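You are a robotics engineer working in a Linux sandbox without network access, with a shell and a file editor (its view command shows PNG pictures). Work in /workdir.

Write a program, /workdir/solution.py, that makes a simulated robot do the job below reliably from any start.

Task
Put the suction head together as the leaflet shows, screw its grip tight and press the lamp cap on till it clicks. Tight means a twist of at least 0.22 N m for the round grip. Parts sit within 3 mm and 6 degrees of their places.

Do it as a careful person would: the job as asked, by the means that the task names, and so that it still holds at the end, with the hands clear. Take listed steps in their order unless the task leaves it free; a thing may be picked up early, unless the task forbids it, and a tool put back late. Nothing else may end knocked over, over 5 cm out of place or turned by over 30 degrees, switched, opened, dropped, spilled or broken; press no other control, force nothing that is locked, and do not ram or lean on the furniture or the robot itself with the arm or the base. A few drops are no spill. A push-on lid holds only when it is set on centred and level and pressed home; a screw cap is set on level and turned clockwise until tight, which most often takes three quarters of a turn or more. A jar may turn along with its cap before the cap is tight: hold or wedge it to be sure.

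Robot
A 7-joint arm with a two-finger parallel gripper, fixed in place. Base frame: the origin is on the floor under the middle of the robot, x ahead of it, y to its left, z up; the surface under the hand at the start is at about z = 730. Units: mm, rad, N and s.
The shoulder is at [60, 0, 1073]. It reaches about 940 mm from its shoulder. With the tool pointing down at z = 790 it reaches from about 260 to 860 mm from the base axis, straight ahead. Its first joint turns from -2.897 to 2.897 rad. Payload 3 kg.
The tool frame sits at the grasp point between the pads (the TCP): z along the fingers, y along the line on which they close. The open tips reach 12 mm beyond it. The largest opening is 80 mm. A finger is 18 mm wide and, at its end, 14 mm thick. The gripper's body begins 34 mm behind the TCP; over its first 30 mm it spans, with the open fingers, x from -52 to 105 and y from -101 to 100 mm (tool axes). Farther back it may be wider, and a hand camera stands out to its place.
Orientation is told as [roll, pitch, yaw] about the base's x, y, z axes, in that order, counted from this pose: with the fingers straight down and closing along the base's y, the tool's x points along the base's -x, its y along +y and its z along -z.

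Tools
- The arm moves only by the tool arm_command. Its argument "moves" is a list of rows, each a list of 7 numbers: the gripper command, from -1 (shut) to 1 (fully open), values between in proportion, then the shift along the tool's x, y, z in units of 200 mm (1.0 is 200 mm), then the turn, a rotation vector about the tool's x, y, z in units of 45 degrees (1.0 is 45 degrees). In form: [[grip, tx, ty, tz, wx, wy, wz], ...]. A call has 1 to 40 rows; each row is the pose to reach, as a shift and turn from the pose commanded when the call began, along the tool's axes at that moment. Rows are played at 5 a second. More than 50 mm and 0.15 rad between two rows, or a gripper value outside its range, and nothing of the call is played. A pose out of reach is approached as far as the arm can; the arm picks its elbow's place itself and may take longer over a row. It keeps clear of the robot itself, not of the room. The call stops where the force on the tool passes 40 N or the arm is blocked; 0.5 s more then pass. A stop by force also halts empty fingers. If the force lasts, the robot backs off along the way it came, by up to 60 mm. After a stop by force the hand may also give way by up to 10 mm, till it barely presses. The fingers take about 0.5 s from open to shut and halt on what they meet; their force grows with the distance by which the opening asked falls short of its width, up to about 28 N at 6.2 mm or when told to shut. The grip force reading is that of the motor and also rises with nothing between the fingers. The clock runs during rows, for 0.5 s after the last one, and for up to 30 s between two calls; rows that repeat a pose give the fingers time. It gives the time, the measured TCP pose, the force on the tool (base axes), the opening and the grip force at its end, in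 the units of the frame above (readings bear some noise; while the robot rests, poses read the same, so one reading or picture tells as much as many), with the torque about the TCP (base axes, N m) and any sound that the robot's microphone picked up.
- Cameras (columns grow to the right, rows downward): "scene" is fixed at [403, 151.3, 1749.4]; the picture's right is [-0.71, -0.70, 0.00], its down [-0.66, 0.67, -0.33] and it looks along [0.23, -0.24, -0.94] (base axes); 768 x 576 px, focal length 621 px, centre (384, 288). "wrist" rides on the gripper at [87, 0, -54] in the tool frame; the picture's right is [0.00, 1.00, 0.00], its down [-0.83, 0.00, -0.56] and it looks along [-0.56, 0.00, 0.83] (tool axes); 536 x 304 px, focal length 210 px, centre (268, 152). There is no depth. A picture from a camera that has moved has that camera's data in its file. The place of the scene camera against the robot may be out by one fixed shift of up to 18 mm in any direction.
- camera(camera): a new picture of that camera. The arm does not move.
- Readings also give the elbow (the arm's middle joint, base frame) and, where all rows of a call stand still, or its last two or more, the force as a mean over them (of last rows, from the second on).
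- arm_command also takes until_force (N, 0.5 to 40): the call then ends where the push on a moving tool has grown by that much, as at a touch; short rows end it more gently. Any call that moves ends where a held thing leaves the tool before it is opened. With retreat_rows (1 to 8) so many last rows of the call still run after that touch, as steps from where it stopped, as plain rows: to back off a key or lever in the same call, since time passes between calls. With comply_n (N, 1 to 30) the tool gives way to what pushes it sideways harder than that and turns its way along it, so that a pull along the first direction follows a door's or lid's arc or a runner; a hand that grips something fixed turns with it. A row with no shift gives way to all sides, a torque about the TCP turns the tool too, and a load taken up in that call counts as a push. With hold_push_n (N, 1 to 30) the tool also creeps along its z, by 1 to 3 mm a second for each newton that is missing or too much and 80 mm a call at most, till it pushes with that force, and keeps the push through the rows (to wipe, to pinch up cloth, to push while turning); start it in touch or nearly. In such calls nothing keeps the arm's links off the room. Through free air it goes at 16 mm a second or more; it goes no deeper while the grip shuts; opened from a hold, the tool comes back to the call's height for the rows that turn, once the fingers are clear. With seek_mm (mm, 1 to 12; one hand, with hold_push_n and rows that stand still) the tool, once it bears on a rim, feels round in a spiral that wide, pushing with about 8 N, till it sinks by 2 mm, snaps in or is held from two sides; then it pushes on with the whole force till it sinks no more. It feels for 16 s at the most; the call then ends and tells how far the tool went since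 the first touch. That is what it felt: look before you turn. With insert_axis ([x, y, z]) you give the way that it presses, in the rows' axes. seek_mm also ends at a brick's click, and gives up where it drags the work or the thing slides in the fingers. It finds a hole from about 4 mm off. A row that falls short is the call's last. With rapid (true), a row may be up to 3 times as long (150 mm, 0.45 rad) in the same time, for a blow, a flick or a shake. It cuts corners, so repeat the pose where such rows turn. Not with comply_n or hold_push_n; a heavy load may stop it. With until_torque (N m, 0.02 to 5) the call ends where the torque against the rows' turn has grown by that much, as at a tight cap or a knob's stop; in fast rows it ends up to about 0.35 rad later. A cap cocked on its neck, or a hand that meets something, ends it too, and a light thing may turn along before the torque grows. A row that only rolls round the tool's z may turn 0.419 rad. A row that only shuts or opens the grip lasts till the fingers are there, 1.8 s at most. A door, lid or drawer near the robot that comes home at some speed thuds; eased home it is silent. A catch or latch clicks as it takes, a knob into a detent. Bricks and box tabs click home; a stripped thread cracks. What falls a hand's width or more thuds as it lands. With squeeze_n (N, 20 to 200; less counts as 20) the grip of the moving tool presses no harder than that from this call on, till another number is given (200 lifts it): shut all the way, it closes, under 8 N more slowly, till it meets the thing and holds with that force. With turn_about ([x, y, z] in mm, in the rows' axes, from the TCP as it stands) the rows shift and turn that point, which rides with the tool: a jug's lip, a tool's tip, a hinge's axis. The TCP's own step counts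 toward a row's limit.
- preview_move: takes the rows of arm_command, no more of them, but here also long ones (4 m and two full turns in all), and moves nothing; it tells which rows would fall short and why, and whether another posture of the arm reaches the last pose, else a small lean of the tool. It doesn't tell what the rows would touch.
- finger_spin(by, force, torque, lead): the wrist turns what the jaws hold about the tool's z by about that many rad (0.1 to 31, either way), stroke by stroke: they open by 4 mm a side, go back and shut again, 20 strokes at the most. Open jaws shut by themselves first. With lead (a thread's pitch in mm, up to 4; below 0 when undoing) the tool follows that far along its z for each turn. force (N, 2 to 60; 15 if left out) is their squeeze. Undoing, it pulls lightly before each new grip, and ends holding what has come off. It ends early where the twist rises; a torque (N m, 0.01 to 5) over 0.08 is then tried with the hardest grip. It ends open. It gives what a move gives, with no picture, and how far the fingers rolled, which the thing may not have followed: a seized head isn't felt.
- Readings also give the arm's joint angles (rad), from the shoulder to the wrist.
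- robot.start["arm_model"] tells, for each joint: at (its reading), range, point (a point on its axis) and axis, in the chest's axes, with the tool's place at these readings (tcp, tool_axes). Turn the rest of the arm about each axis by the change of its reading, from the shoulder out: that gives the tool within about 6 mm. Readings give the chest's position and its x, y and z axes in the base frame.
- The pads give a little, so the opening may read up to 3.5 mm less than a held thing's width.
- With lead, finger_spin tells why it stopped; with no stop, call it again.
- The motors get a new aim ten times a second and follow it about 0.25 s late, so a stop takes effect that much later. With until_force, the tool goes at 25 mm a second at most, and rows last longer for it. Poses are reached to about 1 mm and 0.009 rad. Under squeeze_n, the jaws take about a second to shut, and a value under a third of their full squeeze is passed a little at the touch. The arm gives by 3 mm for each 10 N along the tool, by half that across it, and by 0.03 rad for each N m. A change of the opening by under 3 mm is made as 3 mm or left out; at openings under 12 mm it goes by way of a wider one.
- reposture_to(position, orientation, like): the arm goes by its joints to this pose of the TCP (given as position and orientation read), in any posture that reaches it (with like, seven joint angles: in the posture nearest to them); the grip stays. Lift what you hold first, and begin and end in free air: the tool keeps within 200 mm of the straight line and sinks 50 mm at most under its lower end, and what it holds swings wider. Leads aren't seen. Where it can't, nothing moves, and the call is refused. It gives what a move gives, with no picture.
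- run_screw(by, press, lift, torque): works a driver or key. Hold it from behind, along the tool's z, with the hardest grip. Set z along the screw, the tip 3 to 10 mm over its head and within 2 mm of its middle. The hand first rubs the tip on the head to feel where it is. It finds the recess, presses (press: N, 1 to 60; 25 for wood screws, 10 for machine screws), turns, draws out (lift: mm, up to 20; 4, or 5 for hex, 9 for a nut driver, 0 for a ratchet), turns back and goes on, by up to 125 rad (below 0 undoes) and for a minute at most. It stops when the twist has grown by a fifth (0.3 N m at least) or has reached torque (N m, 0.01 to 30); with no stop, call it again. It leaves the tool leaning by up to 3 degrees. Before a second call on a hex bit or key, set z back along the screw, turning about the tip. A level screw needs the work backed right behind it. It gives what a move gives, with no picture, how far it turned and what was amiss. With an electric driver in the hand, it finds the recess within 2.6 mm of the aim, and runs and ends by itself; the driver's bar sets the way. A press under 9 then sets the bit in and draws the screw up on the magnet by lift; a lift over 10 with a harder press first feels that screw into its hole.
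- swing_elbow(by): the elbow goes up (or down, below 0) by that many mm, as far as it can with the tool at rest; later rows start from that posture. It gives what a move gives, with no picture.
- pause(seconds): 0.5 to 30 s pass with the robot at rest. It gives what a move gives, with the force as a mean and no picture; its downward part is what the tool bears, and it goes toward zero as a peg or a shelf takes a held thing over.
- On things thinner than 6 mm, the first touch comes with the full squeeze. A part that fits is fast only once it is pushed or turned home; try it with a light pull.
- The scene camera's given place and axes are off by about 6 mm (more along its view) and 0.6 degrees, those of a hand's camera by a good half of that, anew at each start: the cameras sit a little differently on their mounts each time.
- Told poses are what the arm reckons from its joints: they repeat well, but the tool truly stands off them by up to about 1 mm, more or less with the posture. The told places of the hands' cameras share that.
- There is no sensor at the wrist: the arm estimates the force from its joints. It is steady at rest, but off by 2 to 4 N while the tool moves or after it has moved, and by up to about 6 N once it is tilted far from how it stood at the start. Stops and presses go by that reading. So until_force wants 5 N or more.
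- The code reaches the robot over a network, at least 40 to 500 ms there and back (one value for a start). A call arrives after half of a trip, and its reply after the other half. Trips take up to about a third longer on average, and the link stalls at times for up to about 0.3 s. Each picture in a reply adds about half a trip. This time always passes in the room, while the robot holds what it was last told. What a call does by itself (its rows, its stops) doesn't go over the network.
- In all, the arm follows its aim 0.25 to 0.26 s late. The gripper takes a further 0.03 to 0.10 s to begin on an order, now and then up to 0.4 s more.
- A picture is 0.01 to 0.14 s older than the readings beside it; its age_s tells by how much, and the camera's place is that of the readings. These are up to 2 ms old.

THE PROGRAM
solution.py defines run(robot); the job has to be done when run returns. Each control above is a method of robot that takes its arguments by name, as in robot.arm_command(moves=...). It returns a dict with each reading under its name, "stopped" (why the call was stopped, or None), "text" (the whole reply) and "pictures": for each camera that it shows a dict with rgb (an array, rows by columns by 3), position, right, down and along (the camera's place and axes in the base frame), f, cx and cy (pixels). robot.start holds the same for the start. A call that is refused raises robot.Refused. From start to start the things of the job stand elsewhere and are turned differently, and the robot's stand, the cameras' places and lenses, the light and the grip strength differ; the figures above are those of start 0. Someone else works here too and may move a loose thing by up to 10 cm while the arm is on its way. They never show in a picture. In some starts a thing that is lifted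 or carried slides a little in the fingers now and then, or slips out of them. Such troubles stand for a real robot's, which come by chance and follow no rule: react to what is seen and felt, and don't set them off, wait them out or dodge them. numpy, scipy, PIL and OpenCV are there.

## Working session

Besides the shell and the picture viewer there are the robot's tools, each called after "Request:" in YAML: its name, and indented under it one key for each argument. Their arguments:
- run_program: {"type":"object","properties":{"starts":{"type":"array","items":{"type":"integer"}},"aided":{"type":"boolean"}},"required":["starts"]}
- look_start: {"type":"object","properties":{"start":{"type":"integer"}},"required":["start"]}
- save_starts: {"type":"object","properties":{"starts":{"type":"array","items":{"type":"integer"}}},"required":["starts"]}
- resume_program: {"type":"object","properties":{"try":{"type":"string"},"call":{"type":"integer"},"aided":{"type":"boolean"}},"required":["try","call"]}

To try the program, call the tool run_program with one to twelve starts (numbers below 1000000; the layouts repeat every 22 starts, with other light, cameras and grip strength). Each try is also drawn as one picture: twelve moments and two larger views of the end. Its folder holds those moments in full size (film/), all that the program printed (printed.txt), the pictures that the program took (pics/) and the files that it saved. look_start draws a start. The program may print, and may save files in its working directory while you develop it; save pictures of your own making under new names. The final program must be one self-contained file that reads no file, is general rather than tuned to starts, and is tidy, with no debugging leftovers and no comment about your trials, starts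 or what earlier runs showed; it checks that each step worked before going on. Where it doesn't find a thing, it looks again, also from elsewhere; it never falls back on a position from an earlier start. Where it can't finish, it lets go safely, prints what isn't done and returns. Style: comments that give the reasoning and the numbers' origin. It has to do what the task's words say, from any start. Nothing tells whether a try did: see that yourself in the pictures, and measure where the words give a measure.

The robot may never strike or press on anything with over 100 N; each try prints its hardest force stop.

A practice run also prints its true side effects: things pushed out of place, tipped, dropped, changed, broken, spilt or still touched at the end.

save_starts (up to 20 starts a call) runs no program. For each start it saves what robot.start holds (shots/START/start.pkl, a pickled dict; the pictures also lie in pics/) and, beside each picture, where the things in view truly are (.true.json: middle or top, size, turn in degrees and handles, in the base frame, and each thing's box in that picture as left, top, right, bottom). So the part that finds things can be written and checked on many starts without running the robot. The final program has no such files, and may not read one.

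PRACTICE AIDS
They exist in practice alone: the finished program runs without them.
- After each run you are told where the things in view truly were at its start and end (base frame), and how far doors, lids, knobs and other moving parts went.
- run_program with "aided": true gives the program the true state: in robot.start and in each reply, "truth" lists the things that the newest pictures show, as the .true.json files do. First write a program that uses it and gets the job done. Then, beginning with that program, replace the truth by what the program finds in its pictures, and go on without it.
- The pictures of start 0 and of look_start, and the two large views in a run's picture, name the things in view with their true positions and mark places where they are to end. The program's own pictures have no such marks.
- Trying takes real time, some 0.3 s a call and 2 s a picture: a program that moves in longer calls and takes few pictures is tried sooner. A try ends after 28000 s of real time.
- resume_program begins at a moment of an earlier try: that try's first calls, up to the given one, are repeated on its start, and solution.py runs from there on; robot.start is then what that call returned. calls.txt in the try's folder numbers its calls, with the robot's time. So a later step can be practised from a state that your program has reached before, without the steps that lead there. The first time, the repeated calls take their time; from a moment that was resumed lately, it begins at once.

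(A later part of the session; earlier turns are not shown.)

```bash
cd /workdir && cat src/60_plan.py src/70_shop.py
```

```text
# ----------------------------------------------------------------------------------------------
# Planning: where the hand can take a part and set it down without touching anything else
# ----------------------------------------------------------------------------------------------

# in_part: the tool's pose in the part's frame; pitch: its tilt from the part's axis.
Grasp = collections.namedtuple('Grasp', 'cost in_part width pitch')
RELEASE = 9.0                                   # the jaws open by this much to let go


class Room:
    """Everything that is in the hand's way."""

    def __init__(self, bench, things):
        self.bench = bench
        points = np.vstack([apply(thing.frame, thing.shape.crust) for thing in things])
        self.points = points[np.argsort(points[:, 2])]
        self.heights = self.points[:, 2].copy()

    def gap(self, tool, opening):
        """The least distance from the hand to a thing, up to 15; above the board 1 mm counts as 5."""
        shape = hand(round(opening))
        corners = apply(tool, shape.corners)
        corner = corners[corners[:, 2] < BOARD_Z + 5]
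        floors = np.where(self.bench.beyond_board(corner) < 12, 0, TABLE_Z - BOARD_Z)
        gap = min(15, 5 * (corner[:, 2] - floors - self.bench.frame[2, 3]).min(initial=3))
        # The points are sorted by height, and those well under the hand need no test.
        local = apply(inverse(tool), self.points[np.searchsorted(self.heights, corners[:, 2].min() - 15):])
        x, y, z = local.T.copy()
        for solids in shape.solids[:8], shape.solids[8:12], shape.solids[12:]:
            low, high = np.min([s.low for s in solids], 0) - gap, np.max([s.high for s in solids], 0) + gap
            near = local[(x > low[0]) & (x < high[0]) & (y > low[1]) & (y < high[1]) & (z > low[2]) & (z < high[2])]
            if len(near) and gap > 0:
                gap = min(gap, *(solid.distance(near).min() for solid in solids))
        return gap


def awkwardness(tool):
    """A cost for the hand's attitude: upright, with the last joint near its middle, is best."""
    tip, yaw = split_turn(tool)
    twist = abs(yaw - azimuth(tool[:3, 3]) - rad(30))
    return 3 * norm(tip) + 8 * abs(tool[2, 1]) + 0.3 * twist + 3 * max(0, twist - rad(125))


@functools.lru_cache(maxsize=None)
def ways_to_hold(kind, pitch):
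    """A list of (cost, height on the part's axis, how far toward the tips that point lies)."""
    (low, high), _ = HOLDS[kind]
    axis, out = np.arange(low, high, 0.5), []
    for depth in (0,) if abs(pitch) < rad(27) else (0, 4, 7, 9, 10.5, 13, 15, 16.5):
        for height in np.arange(high + 4.5, max(low, high - 22), -2):
            x, z = (axis - height) * np.sin(pitch), depth - (axis - height) * np.cos(pitch)
            touch = 0.5 * ((np.abs(x) < PAD_HALF) & (z > PAD_BACK) & (z < PAD_TIP)).sum()
            if touch >= 5:                                  # a shorter line of touch lets it swivel
                out.append((50 / touch + abs(high - 7 - height) / 15, height, depth))
    return out


def grasps(part):
    """All grasps of a part as it stands or lies, with the hand at most 52 degrees off upright."""
    turn = part.frame[:3, :3]
    widths = HOLDS[part.kind][1]
    if part.shape.round:                        # any turn will do; start with the jaws level
        first = np.degrees(np.arctan2(turn[2, 1], turn[2, 0]))
        widths = {first + spin: widths[0] for spin in range(0, 360, 15)}
    out = []
    for spin, width in widths.items():
        axes = {pitch: tool_turn(rad(spin), pitch) for pitch in rad(np.arange(-180, 180, 7.5))}
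        pitches = [p for p, a in axes.items() if turn[2] @ a[:, 2] < -np.cos(rad(53))]
        if abs(turn[2] @ axes[0][:, 1]) < np.sin(rad(26)):
            for pitch in pitches:
                for cost, height, depth in ways_to_hold(part.kind, pitch):
                    in_part = pose(height * UP - depth * axes[pitch][:, 2], axes[pitch])
                    # The camera sees a panel edge on if it is taken by its faces, and loses track of it.
                    out.append(Grasp(cost + 4 * (width < 10), in_part, width, pitch))
    return out


def spins(kind):
    """The turns about its own axis that leave a part as good as it was."""
    count = 24 if SHAPES[kind].round else 1 if kind == 'cover' else 2
    return [pose(turn=about(2, 2 * np.pi * k / count)) for k in range(count)]


def set_downs(kind, place, in_part, width, room):
    """The clear poses of the tool that put a held part at a place, as (cost, tool), best first."""
    tools = [tool for tool in (place @ spin @ in_part for spin in spins(kind)) if within_reach(tool)]
    gaps = [room.gap(tool, width + RELEASE) for tool in tools]
    rated = [(awkwardness(tool) + 4 / gap, tool) for tool, gap in zip(tools, gaps) if gap > 1.4]
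    return sorted(rated, key=lambda item: item[0])


def side_down(thing):
    """0 for a thing that stands upright, 1 for one that lies, 2 for one that is upside down."""
    return round(lean(thing.frame) / rad(90))


@functools.lru_cache(maxsize=None)
def tipping_angle(shape, up):
    """How far a shape that rests with this direction up can be leaned, any way, and still fall back."""
    corners = (shape.corners - shape.middle) @ rotation(swing(np.array(up), UP)).T
    height = -corners[:, 2].min()
    foot = corners[corners[:, 2] < 3 - height]
    return np.arctan2(min((foot @ about(2, rad(turn))[0]).max() for turn in range(0, 360, 45)), height)


def rest_tilts(held):
    """The hand's tilts at which a held part can be left on the board, as (side, cost, tilt), best first.

    A part that is let go leaning by about half its tipping angle falls back on its foot, which
    spares the hand a tilt that would bring its camera down on the board.
    """
    tilts = rad(np.arange(-50, 51, 2.5))
    ups = np.stack([np.sin(tilts), 0 * tilts, -np.cos(tilts)], 1)       # in the tool frame
    part, tips, palm = ((corners @ ups.T).min(0) for corners in
                        (apply(held.frame, held.shape.corners), fingers(0).corners, PALM.corners))
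    out = []
    for n in np.flatnonzero((tips > part + 0.9) & (palm > part + 5)):
        up = ups[n] @ held.frame[:3, :3]
        rest = held.shape.resting_up(up)
        left, limit = angle_between(up, rest), tipping_angle(held.shape, tuple(rest.round(1)))
        if limit > rad(12) and left < 0.55 * limit:
            out.append((round(1 - rest[2]), 8 * left / limit + 3 * abs(tilts[n]), tilts[n]))
    return sorted(out)


def free_spots(room):
    """Places on the board that are in easy reach, the most open first."""
    grid = [[u, v, 0] for u in range(-380, 381, 20) for v in range(-100, 141, 20)]
    spots = apply(room.bench.frame, grid)
    clearances = cKDTree(room.points[:, :2]).query(spots[:, :2])[0]
    costs = np.abs(norm((spots - SHOULDER)[:, :2], axis=1) - 520) / 6 - np.minimum(clearances, 110)
    out = []
    for n in np.argsort(costs):
        if clearances[n] > 35 and all(norm(spots[n] - other) > 70 for other in out):
            out.append(spots[n])
    return out


def best_grasps(part, room, onward):
    """Yields (grasp, opening) for clear grasps in reach, best first.

    onward gives the cost of setting the part down from a grasp, or None if that can't be done.
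    Costs only grow as the slower tests are made, so a heap gives the best one early.
    """
    own = Room(room.bench, [part])
    heap = [(grasp.cost + 3 * abs(grasp.pitch), n, 0, grasp, 0) for n, grasp in enumerate(grasps(part))]
    heapq.heapify(heap)
    while heap:
        cost, n, tests, grasp, opening = heapq.heappop(heap)
        tool, extra = part.frame @ grasp.in_part, None
        if tests == 0:
            extra = awkwardness(tool) if within_reach(tool) else None
        elif tests == 1:
            extra = onward(grasp)
        elif tests == 2:
            for spare in (18, 9):               # a narrow opening fits between close neighbours
                opening = min(grasp.width + spare, Arm.FULL)
                gap = min(room.gap(tool, opening), 3 * own.gap(tool, opening))
                if gap > 0.5 + spare / 6:
                    extra = 12 / gap - 12 / 15 + (18 - spare) / 18
                    break
        else:
            yield grasp, opening
        if extra is not None:
            heapq.heappush(heap, (cost + extra, n, tests + 1, grasp, opening))


# ----------------------------------------------------------------------------------------------
# Keeping track of the things on the bench, and moving the hand over them
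# ----------------------------------------------------------------------------------------------

def without(things, *but):
    return [thing for thing in things if not any(thing is other for other in but)]


class Station:
    def __init__(self, robot):
        self.arm = Arm(robot)
        self.mount, self.gain = CAMERA, 1.0     # the hand camera's true pose, and its colour cast
        self.bench = self.chassis = None
        self.loose, self.built = [], {}         # parts on the bench; parts in place, by their step
        self.held = None                        # the part in the jaws, posed in the tool frame
        self.last_left = np.zeros(3)            # where a part was last set down or lost

    # What is where

    def things(self, *but):
        every = [*self.bench.leaflet, *self.bench.fixtures, self.chassis, *self.built.values(), *self.loose]
        return without(every, *but)

    def room(self, *but):
        return Room(self.bench, self.things(*but))

    def carried(self, tool=None):
        """The held part in the base frame, as a list of one or none."""
        tool = self.arm.pose if tool is None else tool
        return [self.held.at(tool @ self.held.frame)] if self.held else []

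    def missing(self):
        have = [thing.kind for thing in [*self.loose, *self.built.values(), *self.carried()]]
        return [kind for kind, (count, _) in KIT.items() for _ in range(count - have.count(kind))]

    # Moving

    def free_height(self, tool, ceiling=None):
        """The TCP's height at which the hand and its load pass 14 mm over all but the leaflet."""
        ceiling = ceiling or max(thing.top for thing in self.things(*self.bench.leaflet))
        lowest = min(thing.bottom for thing in [Thing(hand(80), tool), *self.carried(tool)])
        return tool[2, 3] + ceiling + 14 - lowest

    def route(self, goal):
        """Straight up, across and straight down; by way of the chassis if the leaflet is between."""
        start = self.arm.aim
        if norm((goal - start)[:2]) < 0.5:
            return [goal]
        height = max(self.free_height(tool) for tool in [start, *self.arm.path(start, [goal], 200)])
        stops = [at_height(tool, max(height, tool[2, 3])) for tool in (start, goal)]
        if self.bench.leaflet:
            room = Room(self.bench, self.bench.leaflet)
            if min(room.gap(tool, 80) for tool in self.arm.path(stops[0], stops[1:], 40)) < 8:
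                middle = self.bench.frame[:3, 3] * [1, 1, 0] + height * UP
                stops[1:1] = [pose(middle, tool[:3, :3]) for tool in stops]
        return stops + [goal]

    def travel(self, goal):
        self.arm.go(*self.route(goal))

    def can_travel(self, *goals):
        return self.arm.reaches(*self.route(goals[0]), *goals[1:])

    def unwind(self):
        """The third joint drifts while the upper arm is upright, and the wrist then runs out of range."""
        if abs(self.arm.joints[2]) > 0.6:
            dbg('  unwind', self.arm.joints)
            self.travel(self.arm.home)
            self.arm.reposture()

    # Looking

    def view(self):
        """The place told with a picture is off by about 2 mm, so it is reckoned from the tool's."""
        picture = self.arm.picture('wrist')
        dbg_record(picture)
        jaws = Thing(fingers(max(self.arm.width, 0)), self.arm.pose)
        return View(picture, self.arm.pose @ self.mount, jaws, self.gain)

    def look_at(self, point, distance, yaw, tilt=0.0, part=None):
        """A picture of a point from about that side, or from the nearest side that shows it."""
        others, room = self.things(part), self.room()
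        spots = apply(part.frame, part.shape.corners) if part else point[None]
        # For a close look the hand may come down between known things, but not to where a loose
        # part could have been moved meanwhile.
        heights = [SHAPES[step.kind].high[2] for step in STEPS if step not in self.built]
        ceilings = [None] + [BOARD_Z + max(heights, default=0)] * bool(part)
        options = []
        for turn, tip, ceiling in itertools.product(range(-150, 151, 25), (15, 0, -15, -30), ceilings):
            axes = tool_turn(yaw + rad(turn), tilt + rad(tip))
            tool, gaze = pose(point - axes @ (EYE + distance * GAZE), axes), axes @ GAZE
            back = max(self.free_height(tool, ceiling) - tool[2, 3], 0) / -gaze[2]
            tool = shifted(tool, -back * gaze)
            if within_reach(tool):
                blocked = hidden(apply(tool, EYE), spots, others).mean() if part else 0
                options.append((abs(turn) / 40 + abs(tip) / 12 + back / 60 * bool(part) + 8 * blocked, tool))
        for _, tool in sorted(options, key=lambda option: option[0])[:50]:
            if room.gap(tool, 80) > 12 and self.can_travel(tool):
                self.travel(tool)
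                return self.view()
        raise Trouble('there is no place in reach from which to look')

    def set_up(self):
        """Finds the board, then the chassis and the hand camera's errors, then the parts."""
        picture = self.arm.robot.start['pictures']['scene']
        for side in (1, -1, 0):                 # if the arm hides the board, it steps aside
            frame = find_board(picture)
            if frame is not None:
                break
            self.arm.go(pose([300, 300 * side, 1050], tool_turn(side * 0.9)))
            picture = self.arm.picture('scene')
        else:
            raise Trouble('the board is not to be seen')
        yaw = heading(frame) + np.pi / 2
        for attempt in range(3):
            self.bench, self.chassis = Bench(frame), Thing(SHAPES['chassis'], frame, 'chassis')
            self.arm.set_jaws(Arm.FULL)
            deck, more = apply(frame, DECK * UP), 20 * attempt
            # The three sides tell the camera's error, which turns with the hand, from the chassis's.
            views = [self.look_at(deck, distance + more, yaw + rad(turn), rad(tilt)) for distance, turn, tilt
                     in ((310, 0, 20), (215, 0, 30), (220, -75, 0), (220, 75, 0))]
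            balance = white_balance(views[0].image)
            self.gain = self.gain * balance
            for view in views:
                view.image *= balance
            self.mount = calibrate(self.chassis, views)
            dbg('mount', inverse(CAMERA) @ self.mount, 'chassis', self.chassis, [agreement(self.chassis, [view], []) for view in views])
            if min(agreement(self.chassis, [view], []) for view in views) > 0.55:
                self.bench = Bench(self.chassis.frame)
                return self.survey(views)
        raise Trouble('the chassis is not to be seen')

    def survey(self, views=()):
        """Looks over the whole bench, then from other places as long as a part is missing."""
        self.arm.set_jaws(Arm.FULL)
        views, yaw = list(views), heading(self.bench.frame) + np.pi / 2
        tours = [[(-330, -110, 0), (-330, 110, 0), (0, 110, 0), (330, 110, 0), (330, -130, 0), (0, -160, 0)],
                 [(-180, -200, 50), (-380, 0, 60), (-240, 200, 30), (200, 140, -30), (400, 0, -60), (200, -220, -50)],
                 [(-130, 0, -90), (-300, 100, -70), (0, 40, 180), (300, 100, 90), (130, 0, 90), (0, -250, 0)]]
        for tour in tours:
            views += [self.look_at(apply(self.bench.frame, [u, v, 0]), 310, yaw + rad(turn), rad(15))
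                      for u, v, turn in tour]
            if not self.bench.leaflet:
                self.bench.add_leaflet(views)
            self.review(views, aloft=tour is not tours[0])
            if not self.missing():
                break

    def review(self, views, wanted=None, aloft=False):
        """Checks the loose parts that the views show well; finds anew those that are not there.

        The wanted part is always found anew. With aloft, a part that does not fit well as resting
        on the bench is also looked for on other things. Returns the parts that were found.
        """
        gone = [wanted] if wanted else []
        for part in without(self.loose, wanted):
            others = self.things(part)
            clear = [view for view in views if view.shows_well(part, others)]
            if clear:
                seen = fit_edges(part, clear, others, (2, 2, 0.3, 0, 0, 2), wide=4)
                if agreement(seen, clear, others) < 0.35:
                    dbg('  gone', part, agreement(seen, clear, others))
                    gone.append(part)
        self.loose = without(self.loose, *gone)
        evidence, found = Evidence(views, self.things()), []
        for kind in self.missing():
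            hints = [part.frame for part in gone if part.kind == kind]
            hints += [self.bench.frame @ pose(slot) for slot in PANEL_SLOTS if kind == 'panel']
            part, share = find(kind, evidence, self.bench, hints)
            if aloft and share < 0.6:
                raised, better = find(kind, evidence, self.bench, hints, aloft)
                part = raised if better > share + 0.1 else part
            if part:
                evidence.explain(part)
                found.append(part)
        self.loose += found
        dbg_views('review', views if len(views) < 4 else [], found, self.things())
        return found

    def urgency(self, part):
        """First a part that has got onto the chassis, then one just set down, then upright ones."""
        on_chassis = self.chassis.distance(at_height(pose(part.middle), BOARD_Z)[:3, 3]) < 5
        return (not on_chassis, norm(part.middle - self.last_left) > 40, side_down(part),
                norm(part.middle - self.chassis.middle))

    def locate(self, kind, tried):
        """The nearest loose part of a kind, from two close pictures; each try looks from new sides."""
        self.arm.set_jaws(Arm.FULL)
        for attempt in range(tried, tried + 5):
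            self.unwind()
            if kind in self.missing():
                self.survey()
            parts = [part for part in self.loose if part.kind == kind]
            if not parts:
                break
            part = min(parts, key=self.urgency)
            yaw, turns = azimuth(part.middle), (-35, 45)
            if side_down(part) == 1:            # only its ends tell which way round it lies
                yaw, turns = np.arctan2(part.frame[1, 2], part.frame[0, 2]), (20, 160)
            views = [self.look_at(part.middle, 150 + part.shape.reach * 0.7, yaw + rad(turn + 40 * attempt), part=part)
                     for turn in turns]
            for seen in self.review(views, part, aloft=True):
                if seen.kind == kind and norm(seen.middle - part.middle) < 25:
                    return seen
        raise Trouble(f'no {kind} is to be found')

    def check_chassis(self, view):
        """The jig is loose on the board, so it is measured again and what it bears goes with it."""
        others = self.things(self.chassis) + self.carried()
        seen = fit_edges(self.chassis, [view], others, (0.7, 0.7, 0.4, 0, 0, 0.3))
        if agreement(seen, [view], others) < 0.55:
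            shoved = fit_edges(self.chassis, [view], others, (5, 5, 0.4, 0, 0, 2), wide=14)
            seen = max(seen, shoved, key=lambda thing: agreement(thing, [view], others))
        dbg('  chassis', inverse(self.bench.frame) @ seen.frame, agreement(seen, [view], others))
        if agreement(seen, [view], others) > 0.35:
            for part in self.built.values():
                part.frame = seen.frame @ inverse(self.chassis.frame) @ part.frame
            self.chassis.frame = seen.frame
```

```bash
cd /workdir && cat src/80_job.py
```

```text
# ----------------------------------------------------------------------------------------------
# Taking parts up and setting them down
# ----------------------------------------------------------------------------------------------

class Handler(Station):

    def __init__(self, robot):
        super().__init__(robot)
        self.landmarks = None                   # of the held part, from the last picture

    def take(self, part, grasp, opening, least):
        """Grips the part and lifts it. False if, from close by, it is not as it was last seen."""
        tool, others = part.frame @ grasp.in_part, self.things(part)
        self.arm.opening = opening
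        self.travel(self.above(part, tool))
        view = self.view()
        tipped = angle_between(part.frame[:3, 2], self.bench.resting(part).frame[:3, 2]) > rad(4)
        seen = fit_edges(part, [view], others, (1, 1, 0.3, tipped, tipped, 0.7), wide=4)
        dbg('  before grip', seen.middle - part.middle, agreement(seen, [view], others))
        dbg_views('above', [view], [seen], others)
        if agreement(seen, [view], others) < least or norm(seen.middle - part.middle) > 3:
            return False
        part.frame = seen.frame
        tool = part.frame @ grasp.in_part
        self.arm.arrive(at_height(tool, self.arm.aim[2, 3]))
        if self.arm.sink(self.arm.pose[2, 3] - tool[2, 3]) > 2:
            raise Trouble(f'the hand touched something on its way down to the {part.kind}')
        self.arm.set_jaws(0)
        dbg('  width', self.arm.width, grasp.width, self.arm.reply['grasp_force'], self.arm.force)
        if not -4.5 < self.arm.width - grasp.width < 2:
            raise Trouble(f'the jaws closed to {self.arm.width:.0f} mm on the {part.kind}')
        self.loose = without(self.loose, part)
        self.held, self.landmarks = part.at(inverse(self.arm.pose) @ part.frame), None
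        self.square_up()
        self.measure_held(self.view())
        dbg_drop(self, 'lift')
        self.rise()
        self.measure_held(self.view())
        return True

    @staticmethod
    def above(part, tool):
        """The pose straight over a grasp at which the finger tips are 10 mm above the part."""
        return shifted(tool, (part.top + 10 - Thing(fingers(40), tool).bottom) * UP)

    def rise(self):
        self.arm.go(at_height(self.arm.aim, max(self.free_height(self.arm.aim), self.arm.aim[2, 3])), step=25)

    def square_up(self):
        """Flat pads centre a part between them and turn its faces or its axis square to them."""
        turn = self.held.frame[:3, :3]
        closing = turn[1] * ([1, 1, 0] if self.held.shape.round else np.abs(turn[1]) > 0.7)
        frame = nudged(self.held.frame, np.r_[0, 0, 0, swing(turn @ closing, [0, 1, 0])], np.zeros(3))
        self.held.frame = shifted(frame, [0, -frame[1, 3], 0])

    def measure_held(self, view):
        """Finds the part in the jaws, where it may have slid or swivelled about the pads.

        One picture tells little about depth. So a slide is looked for only when the landmarks have
        moved, and it is believed only if it fits the edges clearly better and the colours no worse.
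        """
        tool, part, others = self.arm.pose, self.carried()[0], self.things()
        if self.arm.width < 4:
            raise Trouble(f'the {part.kind} has slipped out of the jaws')
        if not (self.landmarks and self.landmarks.persist(view)):
            rims = part.shape.round
            fit = functools.partial(fit_edges, views=[view], others=others, axes=tool[:3, :3], pivot=tool[:3, 3])
            same = fit(part, slack=(0.25, 0.05, 0.05, 0.02, 0.1, 0.02))
            slid = max((fit(fit(part, slack=(2, 0, 5, 0, swivel, 0), wide=18, rims=rims),
                            slack=(0.5, 0, 1, 0, 1.5, 0), rims=rims) for swivel in (1, 4, 10)),
                       key=lambda thing: agreement(thing, [view], others, rims))
            before, after = (agreement(thing, [view], others, rims) for thing in (same, slid))
            colours, pixels = Evidence([view], []).score(part.shape, np.array([same.frame, slid.frame]))
            moved = after > before + (0.07 if self.landmarks else 0.25) and colours[1] > colours[0] - 0.05 * pixels[0]
            dbg('  held', dbg_change(part, same, tool), before, 'slid', dbg_change(part, slid, tool), after, (colours[1] - colours[0]) / pixels[0], 'SLID' * int(moved))
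            part = slid if moved else same
            dbg_views('held', [view], [part], others)
            if agreement(part, [view], others) < 0.25:
                raise Trouble(f'the {part.kind} does not sit in the jaws as it should')
            self.held.frame = inverse(tool) @ part.frame
        self.landmarks = Landmarks(view, part)

    def let_go(self):
        """Opens and rises clear of the part."""
        part, self.held = self.carried()[0], None
        self.last_left = part.middle
        self.arm.set_jaws(self.arm.width + RELEASE + 1)
        self.arm.slide(max(part.top + 12 - Thing(fingers(40), self.arm.pose).bottom, 0) * UP, step=15)

    def resting_places(self):
        """Yields clear poses of the tool that leave the held part on the board, the best first."""
        room = self.room()
        spots = free_spots(room)[:6]
        for _, _, tilt in rest_tilts(self.held)[:3]:
            for spot in spots:
                tools = []
                for yaw in rad(np.arange(0, 360, 30)):
                    tool = pose(turn=tool_turn(yaw, tilt))
                    part = self.carried(tool)[0]
                    tools.append(shifted(tool, spot - [*part.middle[:2], part.bottom]))
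                for tool in sorted(filter(within_reach, tools), key=awkwardness):
                    if (self.carried(tool)[0].distance(room.points).min() > 15
                            and room.gap(shifted(tool, 2 * UP), self.arm.width + RELEASE) > 8):
                        yield tool

    def put_down(self, useful=lambda part: True):
        """Leaves the held part on the board, upright if that can be, and where it is of use."""
        tools = list(itertools.islice(filter(self.can_travel, self.resting_places()), 10))
        if not tools:
            raise Trouble(f'there is no place to set the {self.held.kind} down')
        tool = next((t for t in tools if useful(self.bench.resting(self.carried(t)[0]))), tools[0])
        dbg(' put down', self.carried(tool)[0], 'yaw', np.degrees(split_turn(tool)[1]), 'tilt', np.degrees(norm(split_turn(tool)[0])))
        self.travel(shifted(tool, 25 * UP))
        left = self.arm.sink(29)
        dbg('  touched down', left)
        self.loose.append(self.bench.resting(self.carried()[0]))
        self.let_go()

    def empty_hand(self):
        """Gets the hand clear and empty after some trouble."""
        self.arm.set_jaws(self.arm.opening)     # for a fresh reading
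        if self.held and self.arm.width < 4:
            self.last_left, self.held = self.carried()[0].middle, None
        if not self.held:
            self.arm.set_jaws(self.arm.width + RELEASE)
        self.rise()
        self.unwind()
        if self.held:
            self.put_down()


# ----------------------------------------------------------------------------------------------
# The job
# ----------------------------------------------------------------------------------------------

class Assembler(Handler):

    def __init__(self, robot):
        super().__init__(robot)
        self.done = []                          # the steps whose parts were seen to be in place
        self.tried = []                         # the tool's poses for the grasps made in this step

    def seat(self, step):
        """Where the step's part belongs: in the chassis, or on the axis of the part that takes it."""
        place = self.chassis.frame @ pose([step.x, 0, step.home])
        for other, host in self.built.items():
            if other.kind == step.host:
                spot = apply(host.frame, [step.x - other.x, 0, step.mouth - other.home])
                place[:2, 3] = spot[:2]
        return place

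    # Getting a part into the jaws the right way up

    def seatings(self, step, in_part, width, room):
        """Clear ways to seat a part, as (cost, tool, short): let go that far short, it slides home."""
        # A steep hand is hard to guide; only a panel needs one, as it can't be stood on the board.
        if angle_between(in_part[:3, 2], -UP) < rad(53 if step.kind == 'panel' else 27):
            for short in (0, 2, 4) if step.kind == 'mount' else (0,):
                ways = set_downs(step.kind, shifted(self.seat(step), short * UP), in_part, width, room)
                if ways:
                    return [(cost + short, tool, short) for cost, tool in ways]
        return []

    def choose_grasps(self, step, part, worst_side=2):
        """Yields (grasp, opening): first those to fit the part from, then those to set it down anew."""
        room, known = self.room(part), {}

        def onward(grasp):
            held = part.at(inverse(grasp.in_part))
            key = (round(grasp.pitch, 2), grasp.width, *np.round(held.frame[:3, 3], 1))
            if key not in known:
                costs = [cost for cost, _, _ in self.seatings(step, grasp.in_part, grasp.width, room)]
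                known[key] = min(costs or [20 + 20 * side + cost for side, cost, _ in rest_tilts(held)
                                           if side <= worst_side], default=None)
            # A grasp that has led to trouble is not the first choice again.
            changes = [inverse(tool) @ part.frame @ grasp.in_part for tool in self.tried]
            repeats = sum(norm(change[:3, 3]) < 25 and norm(rotvec(change)) < rad(20) for change in changes)
            return known[key] and known[key] + 2 * repeats

        return best_grasps(part, room, onward)

    def gets_on(self, step, part):
        """Whether a part that is left like this is upright, or can be brought nearer to that."""
        side = side_down(part)
        return side == 0 or any(self.choose_grasps(step, part, side - 1))

    def pick(self, step):
        part = self.locate(step.kind, len(self.tried))
        self.unwind()
        for grasp, opening in itertools.islice(self.choose_grasps(step, part), 25):
            tool = part.frame @ grasp.in_part
            if self.can_travel(self.above(part, tool), tool):
                dbg(' grasp', part, 'pitch', np.degrees(grasp.pitch), 'at', grasp.in_part[:3, 3], 'opening', opening, 'yaw', np.degrees(split_turn(tool)[1]), 'tilt', np.degrees(norm(split_turn(tool)[0])), 'gap', self.room(part).gap(tool, opening))
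                least = 0.35 if self.tried else 0.45        # on a first doubt, better look again
                self.tried.append(tool)
                return self.take(part, grasp, opening, least)
        raise Trouble(f'the {step.kind} cannot be reached')

    def fetch(self, step):
        """Takes up a part for the step; returns the tool's pose for seating it and how far short."""
        for _ in range(8):
            if self.held or self.pick(step):
                self.unwind()
                for _, tool, short in self.seatings(step, inverse(self.held.frame), self.arm.width, self.room())[:6]:
                    if self.can_travel(shifted(tool, (step.mouth - step.home) * UP), tool):
                        dbg(' seating yaw', np.degrees(split_turn(tool)[1]), 'short', short, 'gap', self.room().gap(tool, self.arm.width + RELEASE))
                        return tool, short
                self.put_down(functools.partial(self.gets_on, step))
        raise Trouble(f'the {step.kind} cannot be got into the jaws the right way up')

    # Putting it in its seat

    def line_up(self, step, in_seat):
        """Brings the held part upright to just over its seat, by pictures that show them both."""
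        def over(height):
            place = shifted(self.seat(step) @ in_seat, (step.mouth - step.home + height) * UP)
            return place @ inverse(self.held.frame)

        self.travel(over(17))
        dbg_drop(self, 'hover')
        for _ in range(4):
            view = self.view()
            self.measure_held(view)
            self.check_chassis(view)
            dbg_views('hover', [view], [self.chassis, *self.built.values(), *self.carried()], self.things() + self.carried())
            miss = norm((self.carried(over(5))[0].frame - self.carried()[0].frame)[:3, 3])
            self.arm.arrive(over(5))
            if miss < 1.5:
                break

    def height_left(self, step):
        return self.carried()[0].frame[2, 3] - self.seat(step)[2, 3]

    def caught_end(self, step):
        """Dips the cover between the panels; returns the end (1 or -1) that lands on one, else 0.

        That is not felt: so far from the pads, a light touch swivels the cover in the jaws.
        """
        self.arm.sink(self.height_left(step) - (step.mouth - step.home) + 10)
        self.measure_held(self.view())
        slope = self.carried()[0].frame[2, 0]
        dbg('  dipped', self.height_left(step), np.degrees(slope))
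        return np.sign(slope) * (abs(slope) > rad(1.3))

    def lower(self, step, short):
        """Lowers the part, feeling for the way in if it lands on the rim. True once it is in."""
        def home():
            dbg('  lowered', 'left', self.height_left(step), 'off', (inverse(self.seat(step)) @ self.carried()[0].frame)[:2, 3], self.arm.force, 'SEEK' * ('mean' in self.arm.reply['text']))
            if step.kind == 'cap':
                return 'snap' in self.arm.sounds or 'click' in self.arm.sounds
            return self.height_left(step) < short + 2.5 + THREAD * (step.kind == 'grip')

        self.arm.sounds = ''
        self.arm.sink(self.height_left(step) - short + 3 * (not short))
        if home():
            return True
        self.arm.seek(18 if step.kind == 'cap' else 9)
        return home()

    def insert(self, step):
        tool, short = self.fetch(step)
        in_seat = pose(turn=(inverse(self.seat(step)) @ tool @ self.held.frame)[:3, :3])
        for _ in range(3):
            self.line_up(step, in_seat)
            end = self.caught_end(step) if step.kind == 'cover' else 0
            if not end and self.lower(step, short):
                self.built[step] = self.carried()[0]
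                return self.let_go()
            in_seat[0, 3] -= 1.5 * end          # the cover has 1.9 mm to spare at each end
            self.arm.go(shifted(self.arm.aim, (step.mouth - step.home + 17 - self.height_left(step)) * UP), step=10)
        raise Trouble(f'the {step.kind} does not go in')

    def is_seated(self, step, proud=0.0):
        """Measures a part that was let go, and may stand that much proud, from three sides at most."""
        views = [self.view()]
        for turn in (70, -70, None):
            self.check_chassis(views[-1])
            part, seat = self.built[step], self.seat(step)[:3, 3]
            others = self.things(part)
            seen = part.at(pose(seat + proud * UP, level(part.frame)[:3, :3]))
            seen = fit_edges(seen, views, others, (0.7, 0.7, 3, 1, 1, 0.5), wide=8)
            off = seen.frame[:3, 3] - seat
            dbg('  seated', off, np.degrees(lean(seen.frame)), agreement(seen, views, others))
            dbg_views('seated', views[-1:], [seen], others)
            off[2] -= np.clip(off[2], 0, proud)
            if norm(off) < 2.8 and lean(seen.frame) < rad(5) and agreement(seen, views, others) > 0.45:
                self.built[step] = seen
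                return True
            if turn:
                self.arm.opening = Arm.FULL
                views.append(self.look_at(seen.middle, 180, azimuth(seat) + rad(turn), part=part))
        return False

    def withstands(self, torque):
        """Whether the grip stands that twist; the arm itself gives by 0.03 rad for each N m."""
        self.arm.set_jaws(0)
        self.arm.set_jaws(0)
        at_rest = self.arm.reply['ft_torque'][2]
        for _ in range(8):
            self.arm.move(self.arm.aim @ pose(turn=about(2, 0.01)))
            dbg('   twist', self.arm.reply['ft_torque'][2] - at_rest)
            if abs(self.arm.reply['ft_torque'][2] - at_rest) > torque:
                return True
        return False

    def screw_down(self, step):
        """Takes the grip anew, with the wrist on the post's axis, and turns it till it is tight."""
        axis = self.seat(step)[:3, 3] + THREAD * UP
        tool = pose(axis + 44 * UP, tool_turn(azimuth(axis) + rad(45)))
        self.arm.opening = 50
        self.travel(self.above(self.built[step], tool))
        self.arm.arrive(tool)
        tight = False
        for _ in range(5):
            stopped = self.arm.spin(by=31, force=20, torque=1.6 * TIGHT, lead=PITCH)
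            dbg('  spin', dbg_text(self.arm.reply), self.arm.reply['ft_torque'], 'sunk', tool[2, 3] - self.arm.pose[2, 3])
            tight = stopped and self.withstands(1.3 * TIGHT)
            if tight:
                break
        self.arm.set_jaws(50)
        self.arm.go(self.above(self.built[step], self.arm.aim), step=15)
        if not tight:
            raise Trouble('the grip does not get tight')

    def do(self, step):
        if step not in self.built:
            self.insert(step)
        if not self.is_seated(step, THREAD * (step.kind == 'grip')):
            self.loose.append(self.built.pop(step))
            raise Trouble(f'the {step.kind} is not in its place')
        if step.kind == 'grip':
            self.screw_down(step)
            if not self.is_seated(step):
                raise Trouble('the grip is tight but not down on the cover')
        self.done.append(step)
        self.tried = []

    # The whole of it

    def inspect(self):
        """Looks at the head from two sides. Parts that should show and don't have to be fitted anew."""
        self.arm.set_jaws(Arm.FULL)
        middle, yaw = apply(self.chassis.frame, 50 * UP), heading(self.chassis.frame) + np.pi / 2
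        views = [self.look_at(middle, 250, yaw + rad(turn), rad(15)) for turn in (-40, 40)]
        for view in views:
            self.check_chassis(view)
        for step in list(self.done):
            others = self.things(self.built[step])
            seen = fit_edges(self.built[step], views, others, (0.7, 0.7, 0.7, 0.5, 0.5, 0.3))
            support = edge_support(seen, views, others)
            dbg('  inspect', step.kind, len(support), support.sum() / (len(support) + 1e-6))
            if len(support) > 60 and support.mean() < 0.3:
                self.done.remove(step)
                del self.built[step]

    def todo(self):
        return [step for step in STEPS if step not in self.done]

    def assemble(self):
        troubles, shaken = collections.Counter(), False
        while self.todo():
            step = self.todo()[0]
            dbg('STEP', step.kind, step.x, 'shaken' * shaken)
            dbg_snapshot(self)
            try:
                if shaken:
                    shaken = False
                    self.empty_hand()
                    self.inspect()
                    continue
                self.do(step)
                if not self.todo():
                    self.inspect()
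            except (Trouble, self.arm.robot.Refused) as trouble:
                dbg('TROUBLE', step.kind, str(trouble)[:70])
                troubles[step] += 1
                shaken = True
                if troubles[step] > 5:
                    raise

    def stand_down(self):
        """Leaves nothing in the jaws, and the hand clear of the work."""
        try:
            self.empty_hand()
        except (Trouble, self.arm.robot.Refused):
            if self.held:                       # no good place: set it down on whatever is under it
                self.arm.sink(self.carried()[0].bottom - TABLE_Z)
                self.let_go()
        self.arm.move(at_height(self.arm.aim, max(self.arm.aim[2, 3], 950)))


def run(robot):
    job = Assembler(robot)
    dbg_start(job)
    try:
        job.set_up()
        job.assemble()
    except (Trouble, robot.Refused) as trouble:
        print(f'Stopped: {trouble}. Not done:', ', '.join(step.kind for step in job.todo()))
    if job.bench:
        job.stand_down()
```

```bash
cd /workdir && cat src/95_dev.py; ls dev; cat dev/t_snap.py dev/common.py dev/sum.sh dev/ov.py dev/ed.py dev/load.py
```

```text
import time, traceback, os, pickle
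_D = dict(job=None, t0=time.time(), n=0, views=[], snaps={})
def _fmt(a):
    if isinstance(a, Thing):
        return f'{a.kind}@{np.round(a.middle, 1).tolist()}/{np.degrees(lean(a.frame)):.0f}'
    if isinstance(a, np.ndarray) and a.shape == (4, 4):
        return f'{np.round(a[:3, 3], 2).tolist()}r{np.round(np.degrees(rotvec(level(a) if 0 else a)), 1).tolist()}'
    if isinstance(a, (np.ndarray, list, tuple)):
        try: return str(np.round(np.array(a, float), 2).tolist()).replace(' ', '')
        except Exception: return str(a)
    if isinstance(a, (float, np.floating)): return f'{a:.2f}'
    return str(a)
def dbg(*a):
    j = _D['job']
    with open('log.txt' if j else '/tmp/log.txt', 'a') as f:
        f.write(f"{j.arm.reply['t'] if j else 0:.0f} " + ' '.join(_fmt(x).replace(', ', ',') for x in a) + '\n')
def dbg_change(a, b, tool):
    A, B = inverse(tool) @ a.frame, inverse(tool) @ b.frame
    return _fmt((B - A)[:3, 3]) + 'r' + _fmt(np.degrees(rotvec(B @ inverse(A))).round(1))
def dbg_text(r):
    skip = ('t:', 'position', 'orientation', 'force', 'ft_torque', 'grip_width', 'grasp_force', 'joint', 'elbow', 'chest')
    return ' | '.join(l for l in r['text'].split('\n') if not l.startswith(skip))
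def dbg_record(picture):
    j = _D['job']
    pack = lambda ts: [(t.kind, t.frame.copy()) for t in ts]
    _D['views'].append(dict(t=j.arm.reply['t'], tool=j.arm.pose.copy(), width=j.arm.width, mount=j.mount, gain=j.gain, things=pack(j.things()), held=pack(j.carried()), key=picture['position']))
class _Counter:
    def __init__(s, robot): s._r, s.n = robot, 0
    def __getattr__(s, k):
        a = getattr(s._r, k)
        if k in ('start', 'Refused'): return a
        def call(**kw):
            s.n += 1
            return a(**kw)
        return call
def dbg_snapshot(j):
    pack = lambda ts: [(t.kind, t.frame.copy()) for t in ts]
    n = j.arm.robot.n + _D.get('n0', 0)
    dbg('  call', n)
    _D['snaps'][n] = dict(mount=j.mount, gain=j.gain, bench=j.bench.frame, fixtures=pack(j.bench.fixtures + j.bench.leaflet), chassis=j.chassis.frame.copy(), loose=pack(j.loose),
        built={STEPS.index(s): t.frame.copy() for s, t in j.built.items()}, held=pack([j.held] if j.held else []), aim=j.arm.aim.copy(), opening=j.arm.opening, reply={k: v for k, v in j.arm.reply.items() if k not in ('pictures', 'truth')}, last=j.last_left)
def dbg_restore(j, s):
    shapes = dict({n: v[0] for n, v in FIXTURES.items()}, leaflet=LEAFLET[0], foot=WEDGE, wedge=WEDGE, **SHAPES)
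    un = lambda l: [Thing(shapes[k], f, k) for k, f in l]
    j.mount, j.gain, j.bench, j.chassis = s['mount'], s['gain'], Bench(s['bench']), Thing(SHAPES['chassis'], s['chassis'], 'chassis')
    j.bench.fixtures, j.loose, j.held, j.last_left = un(s['fixtures']), un(s['loose']), (un(s['held']) + [None])[0], s['last']
    j.bench.fixtures, j.bench.leaflet = j.bench.fixtures[:3], j.bench.fixtures[3:]; j.done = [STEPS[n] for n in s['built']]
    j.built = {STEPS[n]: Thing(SHAPES[STEPS[n].kind], f, STEPS[n].kind) for n, f in s['built'].items()}
    j.arm.aim, j.arm.opening = s['aim'], s['opening']
def dbg_drop(j, when):
    key = (j.held.kind, when)
    if key in DROP:
        h = DROP.pop(key); dbg('DEV DROP', key)
        if when == 'lift': j.arm.slide(h * UP)
        else: j.arm.slide(np.array(h, float))
        j.arm.set_jaws(j.arm.width + 6); j.arm.set_jaws(0)
ONLY = None; RESUME = None; DROP = {}
def dbg_start(job):
    _D['job'] = job
    job.arm.robot = _Counter(job.arm.robot)
    if ONLY: STEPS[:] = [s for s in STEPS if s.kind in ONLY]
    if RESUME:
        _D['n0'] = RESUME[0]; dbg_restore(job, RESUME[1]); job.set_up = lambda: None
def dbg_views(tag, views, things, others):
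    for v in views:
        if not things or not _D['job']: continue
        im = cv2.resize(np.clip(v.image * 1.4, 0, 255).astype(np.uint8)[..., ::-1], None, fx=2, fy=2, interpolation=cv2.INTER_CUBIC)
        for t in things:
            m = EdgeMatch(v, t, [o for o in others if o is not t and norm(o.middle - t.middle) > 3], 1.5)
            for u, w in zip(v.project(m.points), m.weights(1.2)):
                cv2.circle(im, (int((u[0] + .5) * 2), int((u[1] + .5) * 2)), 1, (0, 255, 255) if w > .3 else (0, 0, 255), -1)
        im = np.ascontiguousarray(im[::-1, ::-1]); _D['n'] += 1
        name = f"o{_D['n']:03d}_{tag}_{things[-1].kind}"
        cv2.putText(im, f"{name} t={_D['job'].arm.reply['t']:.0f}", (300, 590), 0, .8, (255, 255, 0), 2)
        cv2.imwrite(name + '.jpg', im, [1, 88])
_run = run
def run(robot):
    if RESUME and 'position' not in robot.start: robot.start.update(RESUME[1]['reply'])
    try:
        _run(robot)
    except Exception:
        dbg('CRASH', traceback.format_exc()); print(traceback.format_exc()[-100:])
    pickle.dump(_D['snaps'], open('snaps.pkl', 'wb'))
    pickle.dump(_D['views'], open('views.pkl', 'wb'))
    dbg('END real', time.time() - _D['t0'], 'todo', len(_D['job'].todo()))
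build.sh
cal.pkl
col.pkl
collect_old.py
common.py
ed.py
fitjig.py
hand.py
lib0.py
load.py
mont.py
ov.py
par.sh
resume.py
sum.sh
t_cal.py
t_cal2.py
t_col.py
t_depth.py
t_dims.py
t_dims2.py
t_find.py
t_fix.py
t_h3.py
t_h4.py
t_held.py
t_leaf.py
t_map.py
t_marks.py
t_plan.py
t_slide.py
t_slide2.py
t_snap.py
tri.py
exec(open('/workdir/dev/load.py').read())
class Dummy: start=dict(orientation=[0,0,0],position=[400,0,1000],force=[0,0,0],grip_width=80,t=0,text='',stopped=None,**{'joint angles':[0]*7})
def snap(run,call):
    s=pickle.load(open(f'/workdir/runs/{run}/snaps.pkl','rb')); J=Assembler(Dummy()); dbg_restore(J,s[call]); return J
import glob,json,pickle,re,os,time
from PIL import Image
NAMES={'dust cup':'cup','filter cartridge':'filter','motor mount':'mount','fan motor':'motor','impeller':'impeller','battery cell':'cell','contact bar':'bar','end panel':'panel','head cover':'cover','round grip':'grip','lamp cap':'cap'}
NOMINAL=pose([87,0,-54],np.array([[0,1,0],[-.827,0,-.5622],[-.5622,0,.827]]).T)
def load_pics(run):
    out=[]
    for f in sorted(glob.glob(f'{run}/pics/*_wrist.json'))[1:]:
        c={k:(np.array(v) if isinstance(v,list) else v) for k,v in json.load(open(f)).items()}; c['rgb']=np.array(Image.open(f[:-4]+'png').convert('RGB')); out.append(c)
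    return out
def mkview(c,mount=np.eye(4),width=80,gain=1.):
    v=View(c,mount,gain=gain); v.hand=Thing(fingers(width),v.told@inverse(NOMINAL)); return v
def truth(s):
    th={}
    for k in (s%22,s%22+22):
        for cam in ('scene','wrist'):
            f=f'/workdir/shots/{k}/pics/000_{cam}.true.json'
            if os.path.exists(f):
                for t in json.load(open(f))['things']:
                    if t['name'] in NAMES and not any(n==NAMES[t['name']] and norm(np.subtract(c,t['centre']))<5 for n,c in th): th[NAMES[t['name']],tuple(t['centre'])]=t
    return [(k[0],t) for k,t in th.items()]
def true_chassis(s):
    ps=[t for n,t in truth(s) if n=='panel']; R=about(2,rad(ps[0]['yaw'])); m=np.mean([t['centre'] for t in ps],0)
    return pose([*(m+R@[240,-112,0])[:2],738],R)
def draw(view,things,others=(),sc=2,col=(0,255,255)):
    im=cv2.resize(np.clip(view.image*1.4,0,255).astype(np.uint8)[...,::-1],None,fx=sc,fy=sc,interpolation=cv2.INTER_CUBIC)
    for t in things:
        m=EdgeMatch(view,t,[o for o in others if o is not t],1.5)
        for u,w in zip(view.project(m.points),m.weights(1.2)): cv2.circle(im,(int((u[0]+.5)*sc),int((u[1]+.5)*sc)),1 if sc>2 else 0,col if w>.3 else (0,0,255),-1)
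    return im
def tile(ims,nc,f='/workdir/pics/v.png'):
    ims=list(ims)
    while len(ims)%nc: ims.append(ims[0]*0)
    cv2.imwrite(f,np.vstack([np.hstack(ims[i:i+nc]) for i in range(0,len(ims),nc)]))
np.set_printoptions(suppress=True,linewidth=200)

def board_gain(c):
    v=View(c); m=colour_scores(v.image)[COLOUR['board']]>-.5
    return BOARD_RGB/np.median(v.image[m],0)

def load_run(run):
    """records of a dev run: each with .view, .things, .held"""
    recs=pickle.load(open(f'/workdir/runs/{run}/views.pkl','rb')); pics={}
    for f in sorted(glob.glob(f'/workdir/runs/{run}/pics/*_wrist.json'))[1:]:
        c=json.load(open(f)); pics.setdefault(tuple(c['position']),[]).append((f,c))
    for r in recs:
        f,c=pics[tuple(np.round(r['key'],1).tolist())].pop(0); r['file']=f[:-4]+'png'; r['c']=c
    return recs
def shape_of(k):
    return SHAPES.get(k) or dict({n:s for n,(s,_) in FIXTURES.items()},leaflet=LEAFLET[0],foot=WEDGE,wedge=WEDGE)[k]
def unpack(l): return [Thing(shape_of(k),f,k) for k,f in l]
def rview(r):
    c=dict(r['c']); c['rgb']=np.array(Image.open(r['file']).convert('RGB'))
    return View(c,r['tool']@r['mount'],Thing(fingers(max(r['width'],0)),r['tool']),r['gain'])
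# usage: sum.sh RUNPREFIX
for d in /workdir/runs/$1*; do echo "== $(basename $d): $(tail -1 $d/log.txt)"; grep -E "TROUBLE|CRASH|Error|SLID|STOP|gone|put down|SEEK|DEV" $d/log.txt | grep -v "STOP.*left the tool" | cut -c1-${2:-130}; done
# usage: ov.py RUN n1 n2 ...  [c=x0,y0,x1,y1] [n=cols] [s=scale]
import sys,glob,cv2,numpy as np
run=sys.argv[1]; run=run if '/' in run else glob.glob(f'/workdir/runs/{run}')[0]
crop=None; nc=2; sc=1; ims=[]
for a in sys.argv[2:]:
    if a.startswith('c='): crop=[int(v) for v in a[2:].split(',')]
    elif a.startswith('n='): nc=int(a[2:])
    elif a.startswith('s='): sc=float(a[2:])
for a in sys.argv[2:]:
    if '=' in a: continue
    for f in sorted(glob.glob(f'{run}/o{int(a):03d}_*.jpg') if a.isdigit() else glob.glob(f'{run}/o*{a}*.jpg')):
        im=cv2.imread(f)
        if crop: im=im[crop[1]:crop[3],crop[0]:crop[2]].copy()
        im=cv2.resize(im,None,fx=sc,fy=sc,interpolation=cv2.INTER_AREA if sc<1 else cv2.INTER_CUBIC)
        cv2.putText(im,f.split('/')[-1][:-4],(4,16),0,.5,(255,255,0),1); ims.append(im)
while len(ims)%nc: ims.append(ims[0]*0)
cv2.imwrite('/workdir/pics/v.png',np.vstack([np.hstack(ims[i:i+nc]) for i in range(0,len(ims),nc)]))
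def sub(f,a,b,n=1):
    f='/workdir/src/'+f; s=open(f).read(); assert a in s,(f,a); open(f,'w').write(s.replace(a,b) if n==0 else s.replace(a,b,n))
def between(f,a,b,new):
    f='/workdir/src/'+f; s=open(f).read(); i=s.index(a); j=s.index(b,i) if b else len(s); open(f,'w').write(s[:i]+new+s[j:])
import glob as _g
for f in sorted(_g.glob('/workdir/src/[0-9]*.py'))+['/workdir/dev/common.py']: exec(compile(open(f).read(),f,'exec'))
```

```bash
cd /workdir && sh dev/sum.sh 017_start24 110; sh dev/sum.sh 017_start35 110;  sh dev/sum.sh 017_start40 110; sh dev/sum.sh 017_start38 110; sh dev/sum.sh 017_start39 110; grep -h -B2 TROUBLE runs/017_start24/log.txt | head -5
```

```text
== 017_start24: 1322 END real 2032.86 todo 1
229  put down motor@[581.2,331.3,765.2]/0 yaw 60.00 tilt 0.00
1112 TROUBLE cap the cap cannot be reached
1151 TROUBLE cap the cap cannot be reached
1191 TROUBLE cap the cap cannot be reached
1230 TROUBLE cap the cap cannot be reached
1270 TROUBLE cap the cap cannot be reached
1310 TROUBLE cap the cap cannot be reached
== 017_start35: 412 END real 656.51 todo 14
206 TROUBLE motor the motor cannot be reached
243 TROUBLE motor the motor cannot be reached
281 TROUBLE motor the motor cannot be reached
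320 TROUBLE motor the motor cannot be reached
358 TROUBLE motor the motor cannot be reached
397 TROUBLE motor the motor cannot be reached
== 017_start40: 301 END real 455.05 todo 14
162 TROUBLE motor the motor cannot be reached
187 TROUBLE motor the motor cannot be reached
213 TROUBLE motor the motor cannot be reached
237 TROUBLE motor the motor cannot be reached
262 TROUBLE motor the motor cannot be reached
293 TROUBLE motor the motor cannot be reached
== 017_start38: 1241 END real 1866.88 todo 6
114   held [-0.13,0.02,-0.01]r[-0.0,-0.0,-0.0] 0.20 slid [0.19,0.0,2.08]r[0.0,0.5,-0.0] 0.72 0.07 SLID
504   held [-0.1,0.0,-0.08]r[-0.0,0.1,-0.0] 0.33 slid [-1.68,0.0,1.78]r[0.0,-2.6,0.0] 0.73 -0.01 SLID
507  put down cell@[541.0,310.6,746.3]/90 yaw 60.00 tilt 2.50
555   held [-0.36,0.01,0.01]r[-0.0,0.0,-0.0] 0.23 slid [1.17,0.0,3.4]r[-0.0,4.9,0.0] 0.46 0.11 SLID
555  put down cell@[541.0,310.6,746.2]/90 yaw 90.00 tilt 5.00
605  put down cell@[541.0,310.6,770.0]/0 yaw 90.00 tilt 37.50
787 TROUBLE cell the cell cannot be got into the jaws the right way up
955   held [0.2,-0.03,0.01]r[0.0,0.0,0.0] 0.15 slid [-0.15,-0.0,1.5]r[0.0,0.1,0.0] 0.55 -0.03 SLID
964  put down cell@[541.0,310.6,751.3]/100 yaw 90.00 tilt 50.00
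1026  put down cell@[541.0,310.6,770.0]/0 yaw 90.00 tilt 37.50
1103 TROUBLE bar the bar cannot be reached
1129 TROUBLE bar the bar cannot be reached
1155 TROUBLE bar the bar cannot be reached
1182 TROUBLE bar the bar cannot be reached
1209 TROUBLE bar the bar cannot be reached
1235 TROUBLE bar the bar cannot be reached
== 017_start39: 1460 END real 1982.16 todo 6
152 TROUBLE cup stopped in row 7: the held thing left the tool; the commanded pose is 
230  put down cup@[240.9,594.7,763.1]/10 yaw 120.00 tilt 35.00
356   held [0.1,0.02,0.0]r[0.0,0.0,0.0] 0.12 slid [0.01,0.0,4.16]r[0.0,-0.1,0.0] 0.61 0.07 SLID
396  put down filter@[255.0,580.6,766.3]/0 yaw 90.00 tilt 30.00
660 TROUBLE cell stopped in row 4: the held thing left the tool; the commanded pose is 
781  put down cell@[269.2,566.4,747.6]/90 yaw 120.00 tilt 0.00
840  put down cell@[269.2,566.4,771.4]/0 yaw 120.00 tilt 45.00
924 TROUBLE bar stopped in row 7: the held thing left the tool; the commanded pose is 
1027 TROUBLE bar no bar is to be found
1129 TROUBLE bar no bar is to be found
1238 TROUBLE bar no bar is to be found
1346 TROUBLE bar no bar is to be found
1455 TROUBLE bar no bar is to be found
1095   call 650
1112   find  cap@[492.6,-186.7,736.2]/0 857.41 0.81
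1112 TROUBLE cap the cap cannot be reached
--
1135   call 671
```

```bash
cd /workdir && for s in 24 35 40 38 39; do echo == $s; grep -E "call|TROUBLE" runs/017_start$s/log.txt | tail -14 | head -4; done; sed -n '/STEP motor/,$p' runs/017_start35/log.txt | head -30; sed -n '/STEP motor/,$p' runs/017_start40/log.txt | head -30
```

```text
== 24
1135   call 671
1151 TROUBLE cap the cap cannot be reached
1151   call 680
1175   call 692
== 35
231   call 137
243 TROUBLE motor the motor cannot be reached
243   call 146
269   call 158
== 40
179   call 135
187 TROUBLE motor the motor cannot be reached
187   call 144
204   call 156
== 38
1117   call 774
1129 TROUBLE bar the bar cannot be reached
1129   call 783
1144   call 795
== 39
939   call 750
1027 TROUBLE bar no bar is to be found
1027   call 825
1042   call 837
193 STEP motor -41.00 
193   call 116
206   find  motor@[788.2,431.0,763.9]/0 1289.74 0.51
206   find aloft motor@[788.2,431.0,763.8]/1 1049.30 0.53
206 TROUBLE motor the motor cannot be reached
206 STEP motor -41.00 shaken
206   call 125
231   chassis [-0.3,-0.26,0.09]r[-0.0,0.0,-0.0] 0.82
231   chassis [-0.04,-0.27,0.18]r[-0.0,0.0,-0.0] 0.82
231   inspect mount 127 0.90
231   inspect cup 177 0.82
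231 STEP motor -41.00 
231   call 137
243   find  motor@[787.8,431.1,763.8]/0 1128.63 0.53
243   find aloft motor@[788.4,431.2,763.3]/1 1102.91 0.57
243 TROUBLE motor the motor cannot be reached
243 STEP motor -41.00 shaken
243   call 146
269   chassis [-0.13,-0.33,0.17]r[0.0,-0.0,0.0] 0.82
269   chassis [-0.35,-0.29,0.14]r[-0.0,0.0,-0.0] 0.83
269   inspect mount 126 0.91
269   inspect cup 177 0.82
269 STEP motor -41.00 
269   call 158
281   find  motor@[787.4,431.1,764.2]/0 1189.44 0.52
281   find aloft motor@[787.8,431.2,763.9]/1 990.29 0.54
281 TROUBLE motor the motor cannot be reached
281 STEP motor -41.00 shaken
281   call 167
307   chassis [-0.27,-0.14,0.28]r[-0.0,0.0,-0.0] 0.81
152 STEP motor -41.00 
152   call 114
162   find  motor@[849.9,410.0,765.7]/0 894.87 0.57
162   find aloft motor@[850.7,409.9,765.3]/2 920.53 0.60
162 TROUBLE motor the motor cannot be reached
162 STEP motor -41.00 shaken
162   call 123
179   chassis [0.28,-0.09,0.25]r[-0.0,0.0,-0.0] 0.73
179   chassis [-0.12,-0.06,0.09]r[-0.0,0.0,-0.1] 0.77
179   inspect mount 124 0.75
179   inspect cup 173 0.74
179 STEP motor -41.00 
179   call 135
187   find  motor@[849.6,410.2,765.9]/0 895.16 0.59
187   find aloft motor@[851.6,410.0,764.5]/2 923.84 0.61
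187 TROUBLE motor the motor cannot be reached
187 STEP motor -41.00 shaken
187   call 144
204   chassis [0.09,0.11,0.1]r[-0.0,0.0,-0.0] 0.73
204   chassis [0.09,-0.31,0.03]r[-0.0,0.0,-0.1] 0.76
204   inspect mount 125 0.75
204   inspect cup 173 0.75
204 STEP motor -41.00 
204   call 156
213   find  motor@[849.6,410.1,765.9]/0 876.83 0.60
213 TROUBLE motor the motor cannot be reached
213 STEP motor -41.00 shaken
213   call 165
229   chassis [0.27,0.01,0.16]r[-0.0,0.0,-0.0] 0.72
229   chassis [0.15,-0.15,0.27]r[-0.0,0.0,-0.1] 0.76
```

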